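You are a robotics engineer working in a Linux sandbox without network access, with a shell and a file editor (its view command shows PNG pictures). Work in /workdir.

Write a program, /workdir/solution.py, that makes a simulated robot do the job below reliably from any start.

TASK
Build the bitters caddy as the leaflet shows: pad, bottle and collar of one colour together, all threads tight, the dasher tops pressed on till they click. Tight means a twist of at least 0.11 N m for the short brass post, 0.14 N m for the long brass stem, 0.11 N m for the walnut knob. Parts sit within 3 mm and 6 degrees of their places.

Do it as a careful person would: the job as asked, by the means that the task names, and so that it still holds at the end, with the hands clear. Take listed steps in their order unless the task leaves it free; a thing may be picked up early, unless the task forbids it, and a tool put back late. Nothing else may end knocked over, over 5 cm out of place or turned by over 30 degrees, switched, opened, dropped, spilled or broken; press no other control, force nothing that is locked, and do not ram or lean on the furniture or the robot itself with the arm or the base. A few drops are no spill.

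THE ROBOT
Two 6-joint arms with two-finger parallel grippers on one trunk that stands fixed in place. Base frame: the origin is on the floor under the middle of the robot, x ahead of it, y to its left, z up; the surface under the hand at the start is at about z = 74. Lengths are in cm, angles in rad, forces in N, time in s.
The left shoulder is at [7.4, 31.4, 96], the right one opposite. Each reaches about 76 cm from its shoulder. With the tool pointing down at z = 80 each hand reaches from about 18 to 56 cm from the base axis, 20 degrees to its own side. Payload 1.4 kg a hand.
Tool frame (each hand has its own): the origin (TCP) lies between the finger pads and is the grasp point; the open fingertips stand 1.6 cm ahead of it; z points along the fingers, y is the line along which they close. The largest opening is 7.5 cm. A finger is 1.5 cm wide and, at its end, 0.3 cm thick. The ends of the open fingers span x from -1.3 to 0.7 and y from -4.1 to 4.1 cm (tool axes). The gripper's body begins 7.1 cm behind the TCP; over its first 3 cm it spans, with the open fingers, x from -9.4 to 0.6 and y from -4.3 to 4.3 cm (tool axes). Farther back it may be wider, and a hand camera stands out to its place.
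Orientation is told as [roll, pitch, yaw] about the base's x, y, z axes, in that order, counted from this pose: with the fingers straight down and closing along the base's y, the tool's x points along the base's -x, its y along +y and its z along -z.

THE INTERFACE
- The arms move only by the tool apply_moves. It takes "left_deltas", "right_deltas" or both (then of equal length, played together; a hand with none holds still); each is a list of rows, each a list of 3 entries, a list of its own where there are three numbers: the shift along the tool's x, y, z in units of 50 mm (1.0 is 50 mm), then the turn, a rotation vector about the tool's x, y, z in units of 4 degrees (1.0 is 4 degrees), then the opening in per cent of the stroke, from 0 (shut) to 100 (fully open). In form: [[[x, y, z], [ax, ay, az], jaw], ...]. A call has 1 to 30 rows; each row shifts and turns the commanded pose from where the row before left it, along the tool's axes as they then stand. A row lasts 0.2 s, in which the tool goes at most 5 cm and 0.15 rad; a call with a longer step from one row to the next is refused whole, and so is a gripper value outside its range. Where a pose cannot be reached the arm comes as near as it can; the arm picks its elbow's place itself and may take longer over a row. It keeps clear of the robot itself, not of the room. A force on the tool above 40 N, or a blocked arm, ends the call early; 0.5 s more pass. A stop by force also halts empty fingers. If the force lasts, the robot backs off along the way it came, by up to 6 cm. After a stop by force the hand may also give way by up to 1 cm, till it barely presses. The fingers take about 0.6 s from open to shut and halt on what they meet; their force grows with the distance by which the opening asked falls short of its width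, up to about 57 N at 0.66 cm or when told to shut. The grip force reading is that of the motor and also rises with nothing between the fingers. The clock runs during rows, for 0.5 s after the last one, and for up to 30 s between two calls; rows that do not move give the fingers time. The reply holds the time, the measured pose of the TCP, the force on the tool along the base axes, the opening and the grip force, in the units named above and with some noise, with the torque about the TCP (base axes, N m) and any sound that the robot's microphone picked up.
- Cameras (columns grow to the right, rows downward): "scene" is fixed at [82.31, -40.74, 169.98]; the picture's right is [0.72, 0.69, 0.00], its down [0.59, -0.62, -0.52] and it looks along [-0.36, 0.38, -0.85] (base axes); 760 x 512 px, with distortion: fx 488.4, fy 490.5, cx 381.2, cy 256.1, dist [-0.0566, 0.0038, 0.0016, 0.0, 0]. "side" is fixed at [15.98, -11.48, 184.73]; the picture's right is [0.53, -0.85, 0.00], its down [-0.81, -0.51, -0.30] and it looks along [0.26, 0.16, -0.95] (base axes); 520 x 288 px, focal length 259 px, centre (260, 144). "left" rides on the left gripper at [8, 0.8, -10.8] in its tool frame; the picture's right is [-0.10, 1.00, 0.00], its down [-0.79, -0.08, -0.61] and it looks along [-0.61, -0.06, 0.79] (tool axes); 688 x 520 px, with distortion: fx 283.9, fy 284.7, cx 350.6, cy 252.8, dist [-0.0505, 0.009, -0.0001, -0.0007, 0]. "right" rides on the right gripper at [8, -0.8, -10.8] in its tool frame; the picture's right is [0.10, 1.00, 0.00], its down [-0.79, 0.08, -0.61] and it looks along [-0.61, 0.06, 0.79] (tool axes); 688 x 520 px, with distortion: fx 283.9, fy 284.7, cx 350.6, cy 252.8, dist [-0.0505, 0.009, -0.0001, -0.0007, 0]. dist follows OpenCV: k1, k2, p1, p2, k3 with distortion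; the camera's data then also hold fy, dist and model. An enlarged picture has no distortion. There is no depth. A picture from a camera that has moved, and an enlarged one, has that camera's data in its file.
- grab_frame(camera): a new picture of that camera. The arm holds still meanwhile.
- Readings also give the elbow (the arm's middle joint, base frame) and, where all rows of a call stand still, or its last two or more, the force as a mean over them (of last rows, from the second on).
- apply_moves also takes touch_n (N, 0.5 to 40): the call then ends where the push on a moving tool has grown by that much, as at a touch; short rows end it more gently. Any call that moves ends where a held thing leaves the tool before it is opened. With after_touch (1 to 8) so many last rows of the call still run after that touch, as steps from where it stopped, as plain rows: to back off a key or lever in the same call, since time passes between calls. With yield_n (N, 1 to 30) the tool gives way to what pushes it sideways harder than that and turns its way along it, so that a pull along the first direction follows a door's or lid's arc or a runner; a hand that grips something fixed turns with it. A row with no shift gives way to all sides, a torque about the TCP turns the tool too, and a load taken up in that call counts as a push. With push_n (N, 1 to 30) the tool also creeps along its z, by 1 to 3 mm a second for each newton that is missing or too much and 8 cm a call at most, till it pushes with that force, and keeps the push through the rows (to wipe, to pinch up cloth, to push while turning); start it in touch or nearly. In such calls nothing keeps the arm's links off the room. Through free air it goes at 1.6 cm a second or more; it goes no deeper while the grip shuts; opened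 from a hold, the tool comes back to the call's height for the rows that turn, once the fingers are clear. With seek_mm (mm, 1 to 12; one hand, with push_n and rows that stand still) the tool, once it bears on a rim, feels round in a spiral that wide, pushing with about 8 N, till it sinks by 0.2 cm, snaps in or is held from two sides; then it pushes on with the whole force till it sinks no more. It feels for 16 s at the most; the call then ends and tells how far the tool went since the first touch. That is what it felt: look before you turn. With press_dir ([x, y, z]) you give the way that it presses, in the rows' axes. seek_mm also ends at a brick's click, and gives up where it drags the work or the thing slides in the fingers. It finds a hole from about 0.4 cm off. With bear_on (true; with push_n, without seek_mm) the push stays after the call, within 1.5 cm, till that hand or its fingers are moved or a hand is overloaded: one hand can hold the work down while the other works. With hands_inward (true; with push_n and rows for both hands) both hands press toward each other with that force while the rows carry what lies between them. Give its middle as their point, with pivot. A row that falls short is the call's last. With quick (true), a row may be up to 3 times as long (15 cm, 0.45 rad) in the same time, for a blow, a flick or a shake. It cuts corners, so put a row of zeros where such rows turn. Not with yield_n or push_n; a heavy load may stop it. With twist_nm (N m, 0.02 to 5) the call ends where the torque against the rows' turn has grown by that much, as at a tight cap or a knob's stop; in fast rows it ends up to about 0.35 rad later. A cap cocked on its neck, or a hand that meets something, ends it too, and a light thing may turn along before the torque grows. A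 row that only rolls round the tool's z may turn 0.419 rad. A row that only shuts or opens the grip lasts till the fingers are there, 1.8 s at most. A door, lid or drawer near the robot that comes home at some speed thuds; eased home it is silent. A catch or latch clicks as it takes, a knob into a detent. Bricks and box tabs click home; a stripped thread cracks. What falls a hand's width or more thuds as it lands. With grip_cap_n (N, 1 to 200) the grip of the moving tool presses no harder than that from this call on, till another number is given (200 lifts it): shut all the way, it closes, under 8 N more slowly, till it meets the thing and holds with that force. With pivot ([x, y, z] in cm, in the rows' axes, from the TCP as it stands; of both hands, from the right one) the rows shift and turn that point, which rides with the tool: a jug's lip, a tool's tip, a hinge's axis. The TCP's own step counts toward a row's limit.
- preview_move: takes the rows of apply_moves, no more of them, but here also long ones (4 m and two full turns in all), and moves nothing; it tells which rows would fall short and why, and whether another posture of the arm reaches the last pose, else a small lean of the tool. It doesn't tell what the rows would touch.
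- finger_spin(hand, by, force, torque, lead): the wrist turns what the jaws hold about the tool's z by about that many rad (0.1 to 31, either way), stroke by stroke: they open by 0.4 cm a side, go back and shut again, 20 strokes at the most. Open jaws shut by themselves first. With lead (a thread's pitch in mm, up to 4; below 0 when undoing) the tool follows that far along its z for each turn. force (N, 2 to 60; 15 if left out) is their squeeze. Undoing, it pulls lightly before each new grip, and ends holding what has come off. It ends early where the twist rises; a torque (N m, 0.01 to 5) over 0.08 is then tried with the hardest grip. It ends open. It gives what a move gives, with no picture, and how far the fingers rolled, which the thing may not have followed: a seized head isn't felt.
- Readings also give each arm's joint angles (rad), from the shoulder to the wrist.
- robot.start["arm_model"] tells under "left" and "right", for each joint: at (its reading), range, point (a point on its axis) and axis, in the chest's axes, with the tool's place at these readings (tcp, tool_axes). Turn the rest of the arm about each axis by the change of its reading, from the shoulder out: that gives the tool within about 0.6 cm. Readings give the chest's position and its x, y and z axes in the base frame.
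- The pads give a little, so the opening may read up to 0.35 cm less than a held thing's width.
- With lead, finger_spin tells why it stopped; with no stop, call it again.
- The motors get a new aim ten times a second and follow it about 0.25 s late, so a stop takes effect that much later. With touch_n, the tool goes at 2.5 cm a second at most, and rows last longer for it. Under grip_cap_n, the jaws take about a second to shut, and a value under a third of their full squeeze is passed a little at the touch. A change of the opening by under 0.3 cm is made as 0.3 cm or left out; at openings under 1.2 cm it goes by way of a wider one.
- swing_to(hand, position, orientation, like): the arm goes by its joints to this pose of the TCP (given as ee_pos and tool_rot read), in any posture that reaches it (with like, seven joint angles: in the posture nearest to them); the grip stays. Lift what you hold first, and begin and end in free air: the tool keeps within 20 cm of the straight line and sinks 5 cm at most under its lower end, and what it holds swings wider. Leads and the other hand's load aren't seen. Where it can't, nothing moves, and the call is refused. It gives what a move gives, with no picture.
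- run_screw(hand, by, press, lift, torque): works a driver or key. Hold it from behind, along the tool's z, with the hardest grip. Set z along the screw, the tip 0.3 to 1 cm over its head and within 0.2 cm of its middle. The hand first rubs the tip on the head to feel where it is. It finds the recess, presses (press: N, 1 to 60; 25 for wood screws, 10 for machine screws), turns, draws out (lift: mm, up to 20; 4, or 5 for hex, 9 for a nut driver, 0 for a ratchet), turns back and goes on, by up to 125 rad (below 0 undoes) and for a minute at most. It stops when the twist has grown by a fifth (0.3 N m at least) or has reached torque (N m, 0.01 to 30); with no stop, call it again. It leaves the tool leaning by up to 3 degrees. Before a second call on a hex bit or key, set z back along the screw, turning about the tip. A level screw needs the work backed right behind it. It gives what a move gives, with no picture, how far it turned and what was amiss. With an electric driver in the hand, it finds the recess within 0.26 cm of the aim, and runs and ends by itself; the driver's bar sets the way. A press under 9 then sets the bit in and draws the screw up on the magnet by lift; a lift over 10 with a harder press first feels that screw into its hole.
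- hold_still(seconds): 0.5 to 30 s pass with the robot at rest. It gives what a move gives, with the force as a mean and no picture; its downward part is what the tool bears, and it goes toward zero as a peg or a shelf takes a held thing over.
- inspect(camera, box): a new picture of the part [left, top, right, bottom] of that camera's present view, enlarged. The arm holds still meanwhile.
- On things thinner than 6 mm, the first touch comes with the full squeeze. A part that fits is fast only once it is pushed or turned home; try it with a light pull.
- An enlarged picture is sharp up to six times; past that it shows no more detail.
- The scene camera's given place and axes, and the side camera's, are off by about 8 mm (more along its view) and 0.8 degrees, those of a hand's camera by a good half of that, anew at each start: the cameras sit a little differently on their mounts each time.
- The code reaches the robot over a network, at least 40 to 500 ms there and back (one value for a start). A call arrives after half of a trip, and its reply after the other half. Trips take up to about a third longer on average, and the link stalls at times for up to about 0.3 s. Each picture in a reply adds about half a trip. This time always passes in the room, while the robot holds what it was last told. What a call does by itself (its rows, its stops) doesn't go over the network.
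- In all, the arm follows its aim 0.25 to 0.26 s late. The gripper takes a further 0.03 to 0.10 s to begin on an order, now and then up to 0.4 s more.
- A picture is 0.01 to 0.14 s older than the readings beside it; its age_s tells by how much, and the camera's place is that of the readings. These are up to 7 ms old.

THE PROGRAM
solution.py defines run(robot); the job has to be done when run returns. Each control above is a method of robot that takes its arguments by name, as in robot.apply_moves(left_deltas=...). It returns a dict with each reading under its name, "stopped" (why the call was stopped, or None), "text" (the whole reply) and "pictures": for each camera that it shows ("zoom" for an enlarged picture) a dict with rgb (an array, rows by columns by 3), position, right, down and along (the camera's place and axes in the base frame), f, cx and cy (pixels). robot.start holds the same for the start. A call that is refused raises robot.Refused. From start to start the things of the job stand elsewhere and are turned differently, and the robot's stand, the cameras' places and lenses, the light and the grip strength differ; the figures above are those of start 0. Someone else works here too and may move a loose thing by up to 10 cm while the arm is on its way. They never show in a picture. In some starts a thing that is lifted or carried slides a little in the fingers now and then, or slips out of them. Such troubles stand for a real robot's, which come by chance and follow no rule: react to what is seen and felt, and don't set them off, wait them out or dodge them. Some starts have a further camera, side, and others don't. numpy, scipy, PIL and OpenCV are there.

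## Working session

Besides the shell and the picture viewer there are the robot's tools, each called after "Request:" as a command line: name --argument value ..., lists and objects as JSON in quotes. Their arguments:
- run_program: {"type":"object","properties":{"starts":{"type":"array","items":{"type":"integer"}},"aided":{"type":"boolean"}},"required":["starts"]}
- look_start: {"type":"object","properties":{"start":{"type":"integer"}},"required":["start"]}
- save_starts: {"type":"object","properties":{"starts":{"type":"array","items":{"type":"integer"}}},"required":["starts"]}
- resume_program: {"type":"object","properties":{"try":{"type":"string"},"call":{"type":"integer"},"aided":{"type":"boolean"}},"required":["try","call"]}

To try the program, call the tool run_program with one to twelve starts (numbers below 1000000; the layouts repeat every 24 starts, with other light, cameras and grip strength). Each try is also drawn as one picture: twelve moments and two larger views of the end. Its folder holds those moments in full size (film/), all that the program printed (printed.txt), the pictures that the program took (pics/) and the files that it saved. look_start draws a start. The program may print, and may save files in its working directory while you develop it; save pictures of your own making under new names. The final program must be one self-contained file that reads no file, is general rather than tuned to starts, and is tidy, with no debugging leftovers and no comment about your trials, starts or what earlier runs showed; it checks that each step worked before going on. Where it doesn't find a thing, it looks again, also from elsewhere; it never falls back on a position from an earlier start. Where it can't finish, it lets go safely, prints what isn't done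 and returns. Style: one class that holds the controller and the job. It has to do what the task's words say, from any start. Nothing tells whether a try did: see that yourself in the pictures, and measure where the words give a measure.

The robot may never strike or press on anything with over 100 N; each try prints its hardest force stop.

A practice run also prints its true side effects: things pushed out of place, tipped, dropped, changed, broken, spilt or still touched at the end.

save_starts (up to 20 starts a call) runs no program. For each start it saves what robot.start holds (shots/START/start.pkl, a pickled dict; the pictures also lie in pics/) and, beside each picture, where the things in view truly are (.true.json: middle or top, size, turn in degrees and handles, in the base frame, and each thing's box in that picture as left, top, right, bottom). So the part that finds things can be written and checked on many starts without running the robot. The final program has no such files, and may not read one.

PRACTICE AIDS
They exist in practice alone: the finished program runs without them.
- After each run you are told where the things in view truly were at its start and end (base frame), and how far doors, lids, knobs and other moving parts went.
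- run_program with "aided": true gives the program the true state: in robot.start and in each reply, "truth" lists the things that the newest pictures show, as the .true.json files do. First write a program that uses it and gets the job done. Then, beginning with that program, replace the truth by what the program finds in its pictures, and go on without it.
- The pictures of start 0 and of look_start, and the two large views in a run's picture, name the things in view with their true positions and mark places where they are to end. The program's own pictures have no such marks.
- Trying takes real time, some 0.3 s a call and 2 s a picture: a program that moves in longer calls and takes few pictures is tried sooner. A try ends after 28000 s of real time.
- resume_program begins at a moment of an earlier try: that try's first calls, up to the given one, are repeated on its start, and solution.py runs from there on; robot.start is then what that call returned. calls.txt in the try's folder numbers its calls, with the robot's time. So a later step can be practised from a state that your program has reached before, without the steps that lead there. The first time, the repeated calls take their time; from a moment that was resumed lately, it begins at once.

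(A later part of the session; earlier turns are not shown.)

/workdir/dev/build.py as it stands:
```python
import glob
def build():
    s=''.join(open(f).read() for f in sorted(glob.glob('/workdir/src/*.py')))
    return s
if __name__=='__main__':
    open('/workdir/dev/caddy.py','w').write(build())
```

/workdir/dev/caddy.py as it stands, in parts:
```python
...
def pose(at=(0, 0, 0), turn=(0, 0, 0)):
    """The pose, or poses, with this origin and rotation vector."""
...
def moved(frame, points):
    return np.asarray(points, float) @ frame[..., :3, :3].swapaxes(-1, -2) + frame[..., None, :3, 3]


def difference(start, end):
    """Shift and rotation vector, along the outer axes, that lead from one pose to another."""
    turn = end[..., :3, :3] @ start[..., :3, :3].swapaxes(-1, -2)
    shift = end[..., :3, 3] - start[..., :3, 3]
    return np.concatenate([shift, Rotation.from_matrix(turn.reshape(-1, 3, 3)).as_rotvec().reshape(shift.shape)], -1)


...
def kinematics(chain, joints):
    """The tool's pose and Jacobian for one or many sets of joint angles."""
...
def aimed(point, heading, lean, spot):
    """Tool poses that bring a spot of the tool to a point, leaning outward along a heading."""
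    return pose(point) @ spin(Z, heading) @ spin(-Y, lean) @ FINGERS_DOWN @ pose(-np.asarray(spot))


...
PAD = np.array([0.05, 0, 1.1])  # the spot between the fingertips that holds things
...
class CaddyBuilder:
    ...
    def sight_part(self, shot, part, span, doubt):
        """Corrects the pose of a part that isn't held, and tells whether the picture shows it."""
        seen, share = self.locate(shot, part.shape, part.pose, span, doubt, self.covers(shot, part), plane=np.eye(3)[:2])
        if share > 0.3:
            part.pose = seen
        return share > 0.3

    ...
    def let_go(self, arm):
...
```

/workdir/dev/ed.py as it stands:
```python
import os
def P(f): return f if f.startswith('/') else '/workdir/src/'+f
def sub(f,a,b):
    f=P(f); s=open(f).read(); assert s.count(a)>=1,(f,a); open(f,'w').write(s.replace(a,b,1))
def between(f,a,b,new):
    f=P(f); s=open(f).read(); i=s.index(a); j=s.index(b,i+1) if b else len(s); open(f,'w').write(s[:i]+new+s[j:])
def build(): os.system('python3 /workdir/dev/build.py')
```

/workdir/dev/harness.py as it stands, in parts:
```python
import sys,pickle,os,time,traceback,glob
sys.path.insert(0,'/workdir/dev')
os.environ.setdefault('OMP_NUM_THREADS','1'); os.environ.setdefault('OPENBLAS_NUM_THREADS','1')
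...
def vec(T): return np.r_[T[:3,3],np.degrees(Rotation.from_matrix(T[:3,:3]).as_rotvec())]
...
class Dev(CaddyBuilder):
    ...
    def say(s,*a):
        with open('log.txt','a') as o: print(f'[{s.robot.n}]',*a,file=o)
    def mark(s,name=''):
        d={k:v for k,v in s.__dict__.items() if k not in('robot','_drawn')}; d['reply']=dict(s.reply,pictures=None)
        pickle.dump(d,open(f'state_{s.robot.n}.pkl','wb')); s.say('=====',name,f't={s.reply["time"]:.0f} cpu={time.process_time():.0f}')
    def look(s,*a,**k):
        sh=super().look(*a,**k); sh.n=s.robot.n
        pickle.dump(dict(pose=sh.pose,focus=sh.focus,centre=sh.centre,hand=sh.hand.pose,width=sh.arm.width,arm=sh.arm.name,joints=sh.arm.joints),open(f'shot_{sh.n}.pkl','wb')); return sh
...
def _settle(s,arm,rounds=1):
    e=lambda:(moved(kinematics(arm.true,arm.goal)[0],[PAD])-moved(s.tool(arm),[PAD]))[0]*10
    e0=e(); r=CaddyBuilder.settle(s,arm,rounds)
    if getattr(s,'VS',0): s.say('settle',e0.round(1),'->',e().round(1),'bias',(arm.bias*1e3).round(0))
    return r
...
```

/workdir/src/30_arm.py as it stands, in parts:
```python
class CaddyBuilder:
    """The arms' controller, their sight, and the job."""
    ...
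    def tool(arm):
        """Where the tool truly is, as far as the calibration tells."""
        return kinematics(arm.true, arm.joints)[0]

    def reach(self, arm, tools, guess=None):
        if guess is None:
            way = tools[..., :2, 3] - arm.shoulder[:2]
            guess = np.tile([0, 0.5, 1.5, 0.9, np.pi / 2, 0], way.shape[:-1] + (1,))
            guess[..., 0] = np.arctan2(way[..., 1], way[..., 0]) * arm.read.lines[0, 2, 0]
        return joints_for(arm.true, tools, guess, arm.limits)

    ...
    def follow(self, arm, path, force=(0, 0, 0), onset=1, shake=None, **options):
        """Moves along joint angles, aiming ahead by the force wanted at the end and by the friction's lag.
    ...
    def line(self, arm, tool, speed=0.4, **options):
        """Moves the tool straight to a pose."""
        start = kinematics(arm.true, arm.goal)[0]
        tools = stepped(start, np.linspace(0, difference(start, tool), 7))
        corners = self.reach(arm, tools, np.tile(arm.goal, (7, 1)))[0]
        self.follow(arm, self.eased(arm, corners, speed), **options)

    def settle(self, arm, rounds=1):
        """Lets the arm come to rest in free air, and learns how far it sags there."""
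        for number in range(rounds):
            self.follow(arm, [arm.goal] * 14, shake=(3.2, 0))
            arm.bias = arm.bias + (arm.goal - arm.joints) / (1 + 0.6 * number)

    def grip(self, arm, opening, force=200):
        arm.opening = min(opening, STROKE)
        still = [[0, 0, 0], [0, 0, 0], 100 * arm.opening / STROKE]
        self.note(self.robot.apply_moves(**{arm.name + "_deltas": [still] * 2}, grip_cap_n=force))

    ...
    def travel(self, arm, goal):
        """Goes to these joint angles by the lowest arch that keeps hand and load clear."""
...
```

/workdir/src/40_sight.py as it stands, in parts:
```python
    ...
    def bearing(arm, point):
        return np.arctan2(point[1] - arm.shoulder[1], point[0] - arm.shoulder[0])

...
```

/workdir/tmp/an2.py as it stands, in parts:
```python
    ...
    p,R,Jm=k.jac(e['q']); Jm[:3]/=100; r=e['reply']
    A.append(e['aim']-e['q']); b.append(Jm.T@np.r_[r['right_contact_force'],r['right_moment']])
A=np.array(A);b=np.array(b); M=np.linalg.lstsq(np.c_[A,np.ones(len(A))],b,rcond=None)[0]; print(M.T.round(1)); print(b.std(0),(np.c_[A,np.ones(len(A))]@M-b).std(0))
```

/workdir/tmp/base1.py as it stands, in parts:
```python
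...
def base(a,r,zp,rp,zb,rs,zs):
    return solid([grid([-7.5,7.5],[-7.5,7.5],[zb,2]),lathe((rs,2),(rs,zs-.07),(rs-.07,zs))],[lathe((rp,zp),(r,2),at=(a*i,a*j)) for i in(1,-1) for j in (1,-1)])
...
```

View /workdir/tmp/a.png

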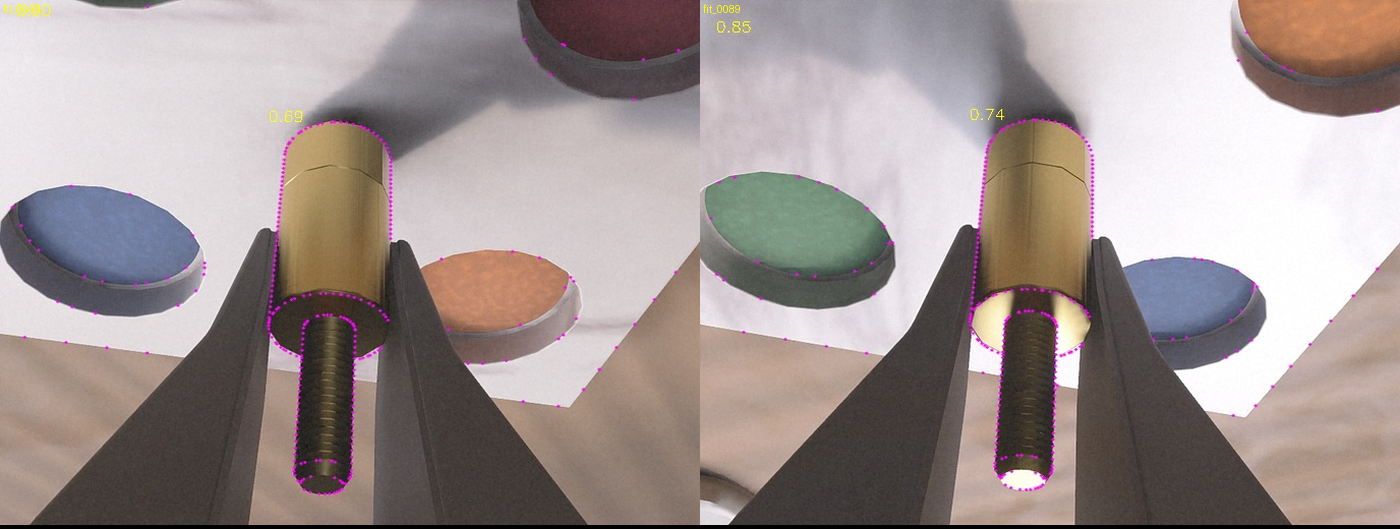

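```bash
cd /workdir; cat > tmp/e.py <<'E'
import sys; sys.path.insert(0,'/workdir/dev')
from ed import *
between('30_arm.py','    def settle(','    def grip(','''    def settle(self, arm, tolerance=0.25):
        """Lets the arm come to rest on its goal in free air, and learns how far it sags there."""
        for number in range(4):
            self.follow(arm, [arm.goal] * 14, shake=(3.2, 0))
            arm.bias = arm.bias + (arm.goal - arm.joints) / (1 + 0.6 * number)
            if norm(difference(self.tool(arm), kinematics(arm.true, arm.goal)[0])[:3]) < tolerance:
                return

''')
between('/workdir/dev/harness.py','def _settle(','Dev.settle','''def _settle(s,arm,*a):
    e=lambda:(moved(kinematics(arm.true,arm.goal)[0],[PAD])-moved(s.tool(arm),[PAD]))[0]*10
    e0=e(); n=s.robot.n; r=CaddyBuilder.settle(s,arm,*a)
    if getattr(s,'VS',0): s.say('settle',e0.round(1),'->',e().round(1),s.robot.n-n,'bias',(arm.bias*1e3).round(0))
    return r
''')
build()
E
python3 tmp/e.py; cat > solution.py <<'E'
import sys; sys.path.insert(0,'/workdir/dev')
from harness import *
def run(robot):
    d=Dev(robot,(18,89)); d.VS=1; arm=d.right; post=arm.held
    d.say(arm.limits, arm.joints)
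    d.let_go(arm); d.settle(arm)
    sh=d.look(arm,moved(post.pose,post.shape.cloud),3); d.say(d.sight_part(sh,post,.5,[.3,.3,.3,.03,.03,.001]),d.sight_part(sh,d.base,.5,[.3,.3,.3,.01,.01,.02]),vec(inv(d.base.pose)@post.pose))
    p=moved(post.pose,[2.3*Z])[0]; b=d.bearing(arm,p)
    d.travel(arm,d.reach(arm,aimed(p+4*Z,b+1.3,0,PAD))[0]); d.settle(arm); d.line(arm,aimed(p,b+1.3,0,PAD)); d.settle(arm,.15); d.mark('over')
    def rep(n):
        e=d.tool(arm)@pose(PAD); d.say(n,'mm',((e[:3,3]-p)*10).round(1),'M',d.reply['right_moment'],'w',arm.width,'lag',((arm.goal+arm.bias-arm.joints)*1e3).round(0))
    for k in range(8):
        d.grip(arm,0,20); rep('shut')
        for a in (.65,0,-.65,-1.3):
            d.line(arm,aimed(p-.1*Z,b+a,0,PAD),.7,force=-2*Z,onset=99); rep(f'turn {k} {a}')
        d.follow(arm,[arm.goal]*2); d.grip(arm,3.0)
        d.line(arm,aimed(p,b+1.3,0,PAD),1); rep('back')
        d.mark()
    d.line(arm,aimed(p+4*Z,b+1.3,0,PAD))
    sh=d.look(arm,moved(post.pose,post.shape.cloud),3); d.say(d.sight_part(sh,post,.5,[.3,.3,.3,.03,.03,.001]),d.sight_part(sh,d.base,.5,[.3,.3,.3,.01,.01,.02]),vec(inv(d.base.pose)@post.pose))
E
```

```text
(no output)
```

Request:
resume_program --try "018_start10" --call 89

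```text
start 10: the program ran to its end; ended at 440 s after 86 calls; force stops 0; side effects: none; picture: runs/019_start10/film.png
truly, at the start (base frame, cm): marble caddy base middle [45.3, 10.0, 75.4], turned -147.0 degrees; walnut gallery plate middle [58.3, -26.1, 75.4], turned -90.0 degrees; orange bitters bottle middle [61.3, 38.3, 79.9], turned -90.0 degrees; orange neck collar middle [50.6, 44.4, 75.0], turned 18.0 degrees; red bitters bottle middle [61.3, 50.7, 79.9], turned -90.0 degrees; red neck collar middle [52.8, 32.1, 75.0], turned -90.0 degrees; green bitters bottle middle [61.3, 32.1, 79.9], turned -90.0 degrees; green neck collar middle [52.8, 50.7, 75.0], turned -90.0 degrees; blue bitters bottle middle [61.3, 44.5, 79.9], turned -90.0 degrees; blue neck collar middle [52.8, 38.3, 75.0], turned -90.0 degrees; short brass post middle [56.8, -38.1, 77.6], turned -90.0 degrees; long brass stem middle [62.3, -38.1, 78.4], turned -90.0 degrees; walnut knob middle [46.3, -38.6, 75.8], turned -90.0 degrees; steel dasher top middle [45.3, 44.5, 76.0], turned -90.0 degrees; steel dasher top middle [45.3, 35.2, 76.0], turned -90.0 degrees; steel dasher top middle [44.9, -28.4, 76.0], turned -116.0 degrees
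truly, at the end (base frame, cm): marble caddy base middle [31.4, 0.6, 75.4], turned -134.0 degrees; walnut gallery plate middle [58.3, -26.1, 75.4], turned -90.0 degrees; orange bitters bottle middle [61.3, 38.3, 79.9], turned -90.0 degrees; orange neck collar middle [50.6, 44.4, 75.0], turned 18.0 degrees; red bitters bottle middle [61.3, 50.7, 79.9], turned -90.0 degrees; red neck collar middle [52.8, 32.1, 75.0], turned -90.0 degrees; green bitters bottle middle [61.3, 32.1, 79.9], turned -90.0 degrees; green neck collar middle [52.8, 50.7, 75.0], turned -90.0 degrees; blue bitters bottle middle [61.3, 44.5, 79.9], turned -90.0 degrees; blue neck collar middle [52.8, 38.3, 75.0], turned -90.0 degrees; short brass post middle [31.4, 0.6, 79.1], turned -21.0 degrees; long brass stem middle [62.3, -38.1, 78.4], turned -90.0 degrees; walnut knob middle [46.3, -38.6, 75.8], turned -90.0 degrees; steel dasher top middle [45.3, 44.5, 76.0], turned -90.0 degrees; steel dasher top middle [45.3, 35.2, 76.0], turned -90.0 degrees; steel dasher top middle [44.9, -28.4, 76.0], turned -116.0 degrees
```

```bash
cd /workdir; cat runs/019_*/log.txt; cat runs/019_*/printed.txt
```

```text
[89] [[-2.503 -1.456  0.6   -1.456  0.115 -1.979]
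 [ 2.939  1.979  2.974  1.456  3.027  1.979]] [0.895 0.654 1.662 0.829 1.876 1.452]
[94] settle [-3.4 -1.6 -0.3] -> [ 0.9 -0.   0.2] 2 bias [ 3. -8. -1.  8.  0.  1.]
[95] True True [-0.029  0.114  2.208 -0.634  0.105 18.968]
[98] settle [-0.5 -1.7 -3.6] -> [ 1.1  1.5 -0.9] 1 bias [ 2. -1. -9.  7. -1.  1.]
[101] settle [-0.4  0.1  0.1] -> [-0.4  1.  -0.9] 2 bias [-0. -8. -3.  6. -1.  3.]
[101] ===== over t=230 cpu=1
[102] shut mm [ 0.4 -1.   0.9] M [0.04, -0.13, -0.01] w 1.85 lag [ 2. -4. -7.  5. -1.  3.]
[103] turn 0 0.65 mm [-1.2 -1.8  0.2] M [-0.1, -0.03, 0.1] w 1.85 lag [ 1. -5. -5. -3.  3.  4.]
[104] turn 0 0 mm [-2.7 -1.3 -0.4] M [-0.03, -0.09, 0.08] w 1.84 lag [ -1. -12.   4. -12.   6.   7.]
[105] turn 0 -0.65 mm [-3.1 -0.1 -0.4] M [-0.03, -0.12, 0.07] w 1.84 lag [ -2. -10.  -1.  -5.   9.   7.]
[106] turn 0 -1.3 mm [-3.4  1.3 -1. ] M [0.16, -0.03, 0.04] w 1.84 lag [-3. -9. -5.  3. 11.  4.]
[110] back mm [ 0.6  0.3 -0.8] M [-0.01, 0.03, -0.08] w 3.04 lag [  1. -12.  -1.   7.  -0.  -1.]
[110] =====  t=256 cpu=1
[111] shut mm [-0.4 -0.3 -0.7] M [-0.08, 0.02, -0.05] w 1.85 lag [ 1. -8. -7.  8.  2.  4.]
[112] turn 1 0.65 mm [-1.2 -2.6 -1.3] M [0.07, 0.08, 0.1] w 1.85 lag [ -0. -13.   1.  -9.  -4.   4.]
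[113] turn 1 0 mm [-3.  -1.6 -1.4] M [-0.01, -0.05, 0.05] w 1.85 lag [ -1. -19.   9. -18.   4.  -1.]
[114] turn 1 -0.65 mm [-3.6 -0.2 -1.9] M [0.1, 0.05, 0.12] w 1.85 lag [ -3. -12.  -4.  -2.   7.   3.]
[115] turn 1 -1.3 mm [-4.1  1.6 -2.2] M [0.05, 0.01, 0.05] w 1.85 lag [ -5. -15.   1.  -2.  12.   2.]
[119] back mm [1.1 0.6 0.3] M [0.05, 0.04, 0.04] w 3.05 lag [  2. -11.   4.   2.   1.   3.]
[119] =====  t=282 cpu=1
[120] shut mm [-0.2 -0.1  0.4] M [-0.07, 0.12, -0.07] w 1.85 lag [ 0. -8. -1.  2.  1.  4.]
[121] turn 2 0.65 mm [-1.2 -2.6 -0.1] M [0.02, -0.21, 0.1] w 1.85 lag [  2. -11.   3. -12.   1.   3.]
[122] turn 2 0 mm [-2.9 -1.6 -0.3] M [-0.05, 0.01, 0.1] w 1.85 lag [ -0. -20.  17. -26.   5.   2.]
[123] turn 2 -0.65 mm [-4.1 -0.4 -1. ] M [0.08, -0.05, 0.05] w 1.85 lag [ -3. -10.  -3.  -6.   8.   3.]
[124] turn 2 -1.3 mm [-3.8  1.7 -1.3] M [0.18, -0.07, 0.05] w 1.85 lag [ -5. -15.   4.  -6.  10.   1.]
[128] back mm [1.4 0.7 0.5] M [-0.04, 0.04, -0.09] w 3.05 lag [  3. -14.  10.  -2.   2.  -6.]
[128] =====  t=308 cpu=1
[129] shut mm [-0.5 -0.2  0.3] M [-0.04, 0.02, -0.04] w 1.84 lag [ 1. -7. -4.  5.  3. -0.]
[130] turn 3 0.65 mm [-0.9 -2.1 -0. ] M [0.07, -0.07, 0.1] w 1.84 lag [  0. -12.   6. -13.  -1.   6.]
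[131] turn 3 0 mm [-2.6 -1.4 -0.2] M [0.01, 0.06, 0.12] w 1.85 lag [ -1. -19.  16. -24.   3.   5.]
[132] turn 3 -0.65 mm [-3.5 -0.1 -0.6] M [0.04, -0.08, 0.06] w 1.85 lag [ -2. -11.   1.  -8.   9.   6.]
[133] turn 3 -1.3 mm [-3.6  1.6 -1.3] M [0.17, -0.06, 0.05] w 1.84 lag [ -5. -17.   7. -10.   9.   4.]
[137] back mm [1.6 2.  0.7] M [-0.01, 0.02, -0.09] w 3.04 lag [  2. -16.  14.  -3.   2.  -6.]
[137] =====  t=334 cpu=1
[138] shut mm [-0.2  0.3 -0.1] M [-0.01, 0.03, -0.06] w 1.84 lag [  1. -12.   4.  -1.   4.  -3.]
[139] turn 4 0.65 mm [-1.  -1.9 -0.7] M [0.08, -0.06, 0.08] w 1.84 lag [  2. -18.  13. -19.   1.  -0.]
[140] turn 4 0 mm [-2.3 -1.6 -1. ] M [-0.04, -0.17, 0.07] w 1.84 lag [  1. -23.  19. -26.   6.   4.]
[141] turn 4 -0.65 mm [-3.4  0.1 -1.2] M [0.13, 0.08, 0.06] w 1.84 lag [ -4. -15.   6. -11.   6.   2.]
[142] turn 4 -1.3 mm [-3.4  1.6 -1.7] M [0.06, -0.15, 0.08] w 1.84 lag [ -5. -16.   5.  -5.   9.   5.]
[146] back mm [0.9 0.5 0.3] M [-0.05, 0.03, -0.09] w 3.04 lag [  2. -15.  11.  -4.   2.  -7.]
[146] =====  t=360 cpu=1
[147] shut mm [ 0.1 -0.2  0.6] M [-0.05, 0.14, -0.03] w 1.84 lag [  1. -12.   5.  -4.   2.   2.]
[148] turn 5 0.65 mm [-1.  -2.4 -0.2] M [-0.15, -0.13, 0.09] w 1.84 lag [  2. -13.   6. -15.   3.   6.]
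[149] turn 5 0 mm [-2.8 -1.7 -0.4] M [-0.06, -0.13, 0.09] w 1.84 lag [  1. -20.  16. -26.   8.   5.]
[150] turn 5 -0.65 mm [-3.9 -0.3 -0.8] M [-0.01, -0.09, 0.02] w 1.84 lag [ -2. -17.   9. -18.  11.   4.]
[151] turn 5 -1.3 mm [-4.1  1.9 -1.4] M [0.02, 0.02, 0.08] w 1.84 lag [ -5. -17.   6.  -8.  13.   5.]
[155] back mm [1.6 0.8 0.6] M [-0.07, 0.0, -0.07] w 3.04 lag [  4. -14.  10.  -3.   4.  -6.]
[155] =====  t=386 cpu=1
[156] shut mm [-0.  -0.3  0.7] M [0.01, 0.04, -0.05] w 1.85 lag [  2. -14.  10.  -9.   3.  -2.]
[157] turn 6 0.65 mm [-0.7 -2.4  0. ] M [0.01, 0.01, 0.08] w 1.85 lag [  2. -18.  16. -24.   1.   3.]
[158] turn 6 0 mm [-2.7 -1.5 -0.1] M [0.19, 0.05, 0.09] w 1.85 lag [ -1. -23.  22. -31.   4.   0.]
[159] turn 6 -0.65 mm [-2.7  0.4 -0.3] M [0.08, -0.02, 0.11] w 1.84 lag [ -3. -25.  25. -28.   7.  10.]
[160] turn 6 -1.3 mm [ 0.1  0.4 -1. ] M [0.14, 0.03, 0.15] w 1.84 lag [ -0. -19.  14. -10.   1.  13.]
[164] back mm [1.  1.9 2. ] M [0.01, 0.01, -0.07] w 3.04 lag [ -0. -11.  11.  -3.   0.  -8.]
[164] =====  t=412 cpu=1
[165] shut mm [-0.9  1.1  2.1] M [-0.01, 0.05, 0.01] w 1.81 lag [-2. -9.  8. -8.  3. -4.]
[166] turn 7 0.65 mm [-0.6  0.1  1.9] M [0.03, -0.08, 0.17] w 1.81 lag [ -2. -14.  18. -23.  -1.  12.]
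[167] turn 7 0 mm [-1.2  0.1  1.5] M [0.05, -0.02, 0.2] w 1.81 lag [ -2. -19.  23. -27.   1.   5.]
[168] turn 7 -0.65 mm [1.8 1.3 1.4] M [0.13, -0.02, 0.2] w 1.81 lag [  1. -16.  21. -14.   1.   9.]
[169] turn 7 -1.3 mm [ 0.2 -0.   1.3] M [0.14, -0.04, 0.12] w 1.81 lag [ -1. -11.  11. -13.  -2.  10.]
[173] back mm [2.3 1.3 2.2] M [-0.04, 0.03, -0.1] w 3.02 lag [  3. -13.  15.  -7.   0.  -2.]
[173] =====  t=438 cpu=1
[175] True True [ 0.012 -0.044  1.838  0.593 -0.297 18.794]
```

```bash
cd /workdir; awk '$1==101||$1==104||$1==110||$1==113||$1==119||$1==131||$1==137||$1==149||$1==155||$1==158||$1==164||$1==167||$1==173||$1==107||$1==108||$1==109' runs/019_*/trace.txt; sed -n 100,112p runs/019_*/calls.txt | cut -c1-400; ls runs/019_*
```

```text
101 apply r 14 t 229.8 [32.03, 0.15, 79.88] [0.019, 0.033, 2.185] w 2.99 0.0 F [0.0, 0.9, -0.4] [-0.04, 0.0, 0.0]
104 apply r 13 t 238.4 [31.72, 0.04, 79.75] [-0.016, 0.045, 0.89] w 1.84 16.0 F [-5.4, -2.7, 0.9] [-0.03, -0.09, 0.08]
107 apply r 2 t 246.3 [31.54, 0.25, 79.52] [-0.035, 0.002, -0.41] w 1.84 16.1 F [2.1, 3.6, 0.7] [0.02, -0.01, 0.08]
108 apply r 2 t 248.5 [31.43, 0.32, 79.52] [-0.035, 0.005, -0.407] w 3.04 0.0 F [-0.14, -0.05, -0.07] [0.02, 0.0, -0.02]
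109 apply r 30 t 255.2 [31.99, 0.1, 79.74] [0.019, 0.031, 2.12] w 3.04 0.0 F [3.1, 4.5, -2.2] [-0.06, 0.02, -0.09]
110 apply r 3 t 256.5 [32.05, 0.28, 79.71] [0.019, 0.032, 2.182] w 3.04 0.1 F [4.3, 5.4, -1.0] [-0.01, 0.03, -0.08]
113 apply r 13 t 265.1 [31.69, 0.01, 79.65] [-0.019, 0.051, 0.883] w 1.85 16.4 F [-1.5, -1.0, 0.7] [-0.01, -0.05, 0.05]
119 apply r 3 t 282.4 [32.1, 0.31, 79.82] [0.02, 0.031, 2.185] w 3.05 0.0 F [-0.3, -3.2, -0.6] [0.05, 0.04, 0.04]
131 apply r 13 t 317.0 [31.73, 0.04, 79.77] [-0.019, 0.052, 0.889] w 1.85 18.0 F [-1.4, 0.0, 1.0] [0.01, 0.06, 0.12]
137 apply r 3 t 334.0 [32.15, 0.45, 79.86] [0.019, 0.03, 2.176] w 3.04 0.0 F [3.1, 3.9, -1.5] [-0.01, 0.02, -0.09]
149 apply r 13 t 368.4 [31.71, -0.0, 79.75] [-0.014, 0.054, 0.887] w 1.84 17.7 F [-5.0, -2.2, 0.1] [-0.06, -0.13, 0.09]
155 apply r 3 t 385.6 [32.15, 0.33, 79.85] [0.021, 0.029, 2.174] w 3.04 0.0 F [3.7, 4.9, -0.4] [-0.07, 0.0, -0.07]
158 apply r 13 t 394.4 [31.72, 0.03, 79.79] [-0.019, 0.056, 0.884] w 1.85 16.7 F [0.9, 0.9, 1.8] [0.19, 0.05, 0.09]
164 apply r 3 t 411.7 [32.09, 0.44, 79.99] [0.017, 0.031, 2.176] w 3.04 0.0 F [1.7, -0.3, -0.7] [0.01, 0.01, -0.07]
167 apply r 13 t 420.4 [31.86, 0.18, 79.94] [-0.021, 0.047, 0.89] w 1.81 17.0 F [-6.3, -6.0, 1.2] [0.05, -0.02, 0.2]
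173 apply r 3 t 437.8 [32.22, 0.38, 80.01] [0.019, 0.032, 2.178] w 3.02 0.0 F [3.7, 3.5, -0.6] [-0.04, 0.03, -0.1]
100 226.2 s apply_moves
101 229.8 s apply_moves
102 231.7 s apply_moves
103 235.0 s apply_moves
104 238.4 s apply_moves
105 241.7 s apply_moves
106 245.1 s apply_moves
107 246.3 s apply_moves
108 248.5 s apply_moves
109 255.2 s apply_moves
110 256.5 s apply_moves
111 258.4 s apply_moves
112 261.8 s apply_moves
calls.txt
film
film.png
fit_0095.jpg
fit_0175.jpg
log.txt
pics
printed.txt
shot_175.pkl
shot_95.pkl
solution.py
state_101.pkl
state_110.pkl
state_119.pkl
state_128.pkl
state_137.pkl
state_146.pkl
state_155.pkl
state_164.pkl
state_173.pkl
trace.txt
```

```bash
cd /workdir; cat > solution.py <<'E'
import sys; sys.path.insert(0,'/workdir/dev')
from harness import *
def run(robot):
    d=Dev(robot,(19,173)); d.VS=1; arm=d.right; post=[p for p in d.parts if p.kind=='post'][0]
    p=moved(d.base.pose,[4.3*Z])[0]; b=d.bearing(arm,p)
    def rep(n):
        e=d.tool(arm)@pose(PAD); d.say(n,'mm',((e[:3,3]-p)*10).round(1),'M',d.reply['right_moment'],'w',arm.width,d.reply['right_grasp_force'],'lag',((arm.goal+arm.bias-arm.joints)*1e3).round(0))
    for F in (30,45,200,200):
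        d.line(arm,aimed(p,b+.6,0,PAD)); d.settle(arm)
        d.grip(arm,0,F); rep('shut')
        for a in (.5,.3,0,-.3,-.6):
            d.line(arm,aimed(p,b+a,0,PAD),.5); rep(f'turn {F} {a}')
        d.follow(arm,[arm.goal]*2); d.grip(arm,3.0)
    p=p+5*Z; d.line(arm,aimed(p,b,0,PAD)); 
    for k in range(3):
        d.settle(arm,.1)
        for i in range(6):
            for a in (1.3,0,-1.3,0): d.line(arm,aimed(p,b+a,0,PAD),1)
    d.settle(arm,.1); arm.adrift=True; d.travel(arm,arm.goal); d.settle(arm,.1)
E
```

```text
(no output)
```

Request:
resume_program --try "019_start10" --call 173

```text
start 10: the program ran to its end; ended at 932 s after 141 calls; force stops 0; side effects: none; picture: runs/020_start10/film.png
truly, at the start (base frame, cm): marble caddy base middle [45.3, 10.0, 75.4], turned -147.0 degrees; walnut gallery plate middle [58.3, -26.1, 75.4], turned -90.0 degrees; orange bitters bottle middle [61.3, 38.3, 79.9], turned -90.0 degrees; orange neck collar middle [50.6, 44.4, 75.0], turned 18.0 degrees; red bitters bottle middle [61.3, 50.7, 79.9], turned -90.0 degrees; red neck collar middle [52.8, 32.1, 75.0], turned -90.0 degrees; green bitters bottle middle [61.3, 32.1, 79.9], turned -90.0 degrees; green neck collar middle [52.8, 50.7, 75.0], turned -90.0 degrees; blue bitters bottle middle [61.3, 44.5, 79.9], turned -90.0 degrees; blue neck collar middle [52.8, 38.3, 75.0], turned -90.0 degrees; short brass post middle [56.8, -38.1, 77.6], turned -90.0 degrees; long brass stem middle [62.3, -38.1, 78.4], turned -90.0 degrees; walnut knob middle [46.3, -38.6, 75.8], turned -90.0 degrees; steel dasher top middle [45.3, 44.5, 76.0], turned -90.0 degrees; steel dasher top middle [45.3, 35.2, 76.0], turned -90.0 degrees; steel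 dasher top middle [44.9, -28.4, 76.0], turned -116.0 degrees
truly, at the end (base frame, cm): marble caddy base middle [31.4, 0.6, 75.4], turned -134.0 degrees; walnut gallery plate middle [58.3, -26.1, 75.4], turned -90.0 degrees; orange bitters bottle middle [61.3, 38.3, 79.9], turned -90.0 degrees; orange neck collar middle [50.6, 44.4, 75.0], turned 18.0 degrees; red bitters bottle middle [61.3, 50.7, 79.9], turned -90.0 degrees; red neck collar middle [52.8, 32.1, 75.0], turned -90.0 degrees; green bitters bottle middle [61.3, 32.1, 79.9], turned -90.0 degrees; green neck collar middle [52.8, 50.7, 75.0], turned -90.0 degrees; blue bitters bottle middle [61.3, 44.5, 79.9], turned -90.0 degrees; blue neck collar middle [52.8, 38.3, 75.0], turned -90.0 degrees; short brass post middle [31.4, 0.6, 79.1], turned -29.0 degrees; long brass stem middle [62.3, -38.1, 78.4], turned -90.0 degrees; walnut knob middle [46.3, -38.6, 75.8], turned -90.0 degrees; steel dasher top middle [45.3, 44.5, 76.0], turned -90.0 degrees; steel dasher top middle [45.3, 35.2, 76.0], turned -90.0 degrees; steel dasher top middle [44.9, -28.4, 76.0], turned -116.0 degrees
```

```bash
cd /workdir; cat runs/020_*/log.txt; cat runs/020_*/printed.txt
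```

```text
[176] settle [-3.8 -3.9 -6.8] -> [-0.9 -0.  -1.5] 2 bias [  1. -16.  28. -15.   0.  -8.]
[177] shut mm [-0.5  0.2  1.3] M [0.08, 0.05, 0.0] w 1.8 29.2 lag [  1. -11.  25. -15.   2. -10.]
[178] turn 30 0.5 mm [ 0.5 -0.6  1. ] M [0.02, -0.06, 0.25] w 1.81 29.6 lag [  2. -13.  28. -19.   2.  13.]
[179] turn 30 0.3 mm [ 0.3 -1.   1. ] M [-0.09, -0.06, 0.27] w 1.81 29.5 lag [ -0. -15.  30. -23.   0.  23.]
[180] turn 30 0 mm [-0.  -0.5  0.9] M [0.03, -0.04, 0.26] w 1.81 29.2 lag [ -1. -17.  33. -24.  -0.  18.]
[181] turn 30 -0.3 mm [0.6 0.2 1.1] M [-0.12, 0.18, 0.15] w 1.81 29.5 lag [-1. -9. 22. -9. -2. 14.]
[182] turn 30 -0.6 mm [0.8 0.3 0.6] M [-0.03, 0.05, 0.23] w 1.81 29.6 lag [-1. -6. 16.  1. -2. 14.]
[187] settle [-0.6  0.   0.7] -> [-1.1  1.1  0.3] 1 bias [  3. -14.  23. -11.  -2.  -4.]
[188] shut mm [-0.3 -0.7 -0. ] M [-0.06, 0.1, -0.04] w 1.81 40.7 lag [  5. -11.  18.  -8.   1.  -4.]
[189] turn 45 0.5 mm [ 0.2 -1.1 -0.3] M [-0.03, 0.03, 0.28] w 1.8 40.2 lag [  2. -16.  25. -17.  -4.  23.]
[190] turn 45 0.3 mm [ 0.3 -0.3 -0.2] M [0.01, 0.01, 0.3] w 1.8 40.4 lag [  0. -23.  37. -26.  -4.  27.]
[191] turn 45 0 mm [ 0.1 -0.3 -0.3] M [0.01, 0.02, 0.36] w 1.8 41.1 lag [  0. -23.  37. -25.  -3.  23.]
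[192] turn 45 -0.3 mm [ 0.5  0.4 -0.4] M [0.03, 0.14, 0.27] w 1.8 39.5 lag [ -0. -18.  29. -12.  -3.  24.]
[193] turn 45 -0.6 mm [ 1.   0.4 -0.5] M [0.1, 0.02, 0.27] w 1.8 40.3 lag [ -0. -14.  23.  -4.  -7.  21.]
[200] settle [ 1.5 -1.3  1.8] -> [-0.4 -0.6  0.2] 3 bias [  3. -14.  29. -16.   1.  -5.]
[201] shut mm [-0.4  0.5  0. ] M [0.06, -0.1, -0.04] w 1.78 60.1 lag [  3. -15.  31. -17.   3.  -5.]
[202] turn 200 0.5 mm [ 0.4 -0.4 -0.1] M [-0.07, 0.09, 0.38] w 1.78 59.7 lag [ -0. -15.  29. -19.  -2.  30.]
[203] turn 200 0.3 mm [ 0.3 -0.5  0. ] M [-0.03, 0.11, 0.43] w 1.78 60.2 lag [  1.  -9.  21. -10.   0.  30.]
[204] turn 200 0 mm [ 0.2 -0.2  0.1] M [0.05, 0.09, 0.41] w 1.79 59.9 lag [ -1. -17.  35. -22.  -2.  29.]
[205] turn 200 -0.3 mm [ 0.2  0.1 -0.2] M [0.01, 0.05, 0.3] w 1.78 60.4 lag [ -0. -16.  32. -16.   0.  28.]
[206] turn 200 -0.6 mm [-0.1 -0.1 -0.4] M [0.03, 0.07, 0.31] w 1.78 59.8 lag [ -2. -10.  21.  -5.  -3.  28.]
[213] settle [0.4 0.5 1.4] -> [0.7 0.7 0.1] 3 bias [ -3. -14.  30. -25.  -1.  45.]
[214] shut mm [ 0.5 -0.6  0. ] M [-0.04, -0.04, 0.0] w 1.79 59.7 lag [ -3. -13.  28. -24.  -4.  44.]
[215] turn 200 0.5 mm [ 0.7 -0.6 -0.2] M [0.12, -0.03, 0.39] w 1.78 60.6 lag [ -6. -17.  34. -31.  -5.  78.]
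[216] turn 200 0.3 mm [ 0.4 -0.4 -0.1] M [0.08, 0.12, 0.38] w 1.79 60.1 lag [ -7. -22.  42. -39.  -5.  78.]
[217] turn 200 0 mm [ 0.3  0.  -0.1] M [0.06, 0.16, 0.36] w 1.78 59.7 lag [ -8. -24.  46. -40.  -4.  79.]
[218] turn 200 -0.3 mm [ 1.   0.4 -0.3] M [0.09, 0.08, 0.33] w 1.79 60.4 lag [ -7. -19.  39. -29.  -5.  74.]
[219] turn 200 -0.6 mm [ 1.9  1.  -0.3] M [0.18, 0.06, 0.32] w 1.79 60.1 lag [ -6. -25.  50. -34.  -4.  77.]
[226] settle [-1.2 -3.1  1.8] -> [-0.8 -0.2  0.3] 4 bias [ -5. -26.  50. -31.  -2.  44.]
[254] settle [ 1.   1.8 -3. ] -> [-0.3  0.3 -0.3] 4 bias [ -6. -11.  27. -22.  -3.  43.]
[281] settle [-2.3 -0.5 -0.9] -> [-0.1  0.2  0.2] 3 bias [ -4. -11.  25. -18.  -5.  44.]
[308] settle [-1.2 -1.9 -3. ] -> [-0.4 -0.5 -0.4] 3 bias [ -6. -12.  32. -21.  -5.  42.]
[314] settle [3.8 3.  6.2] -> [-0.   0.3  0.4] 4 bias [-1. -3. -1. -2.  0.  2.]
```

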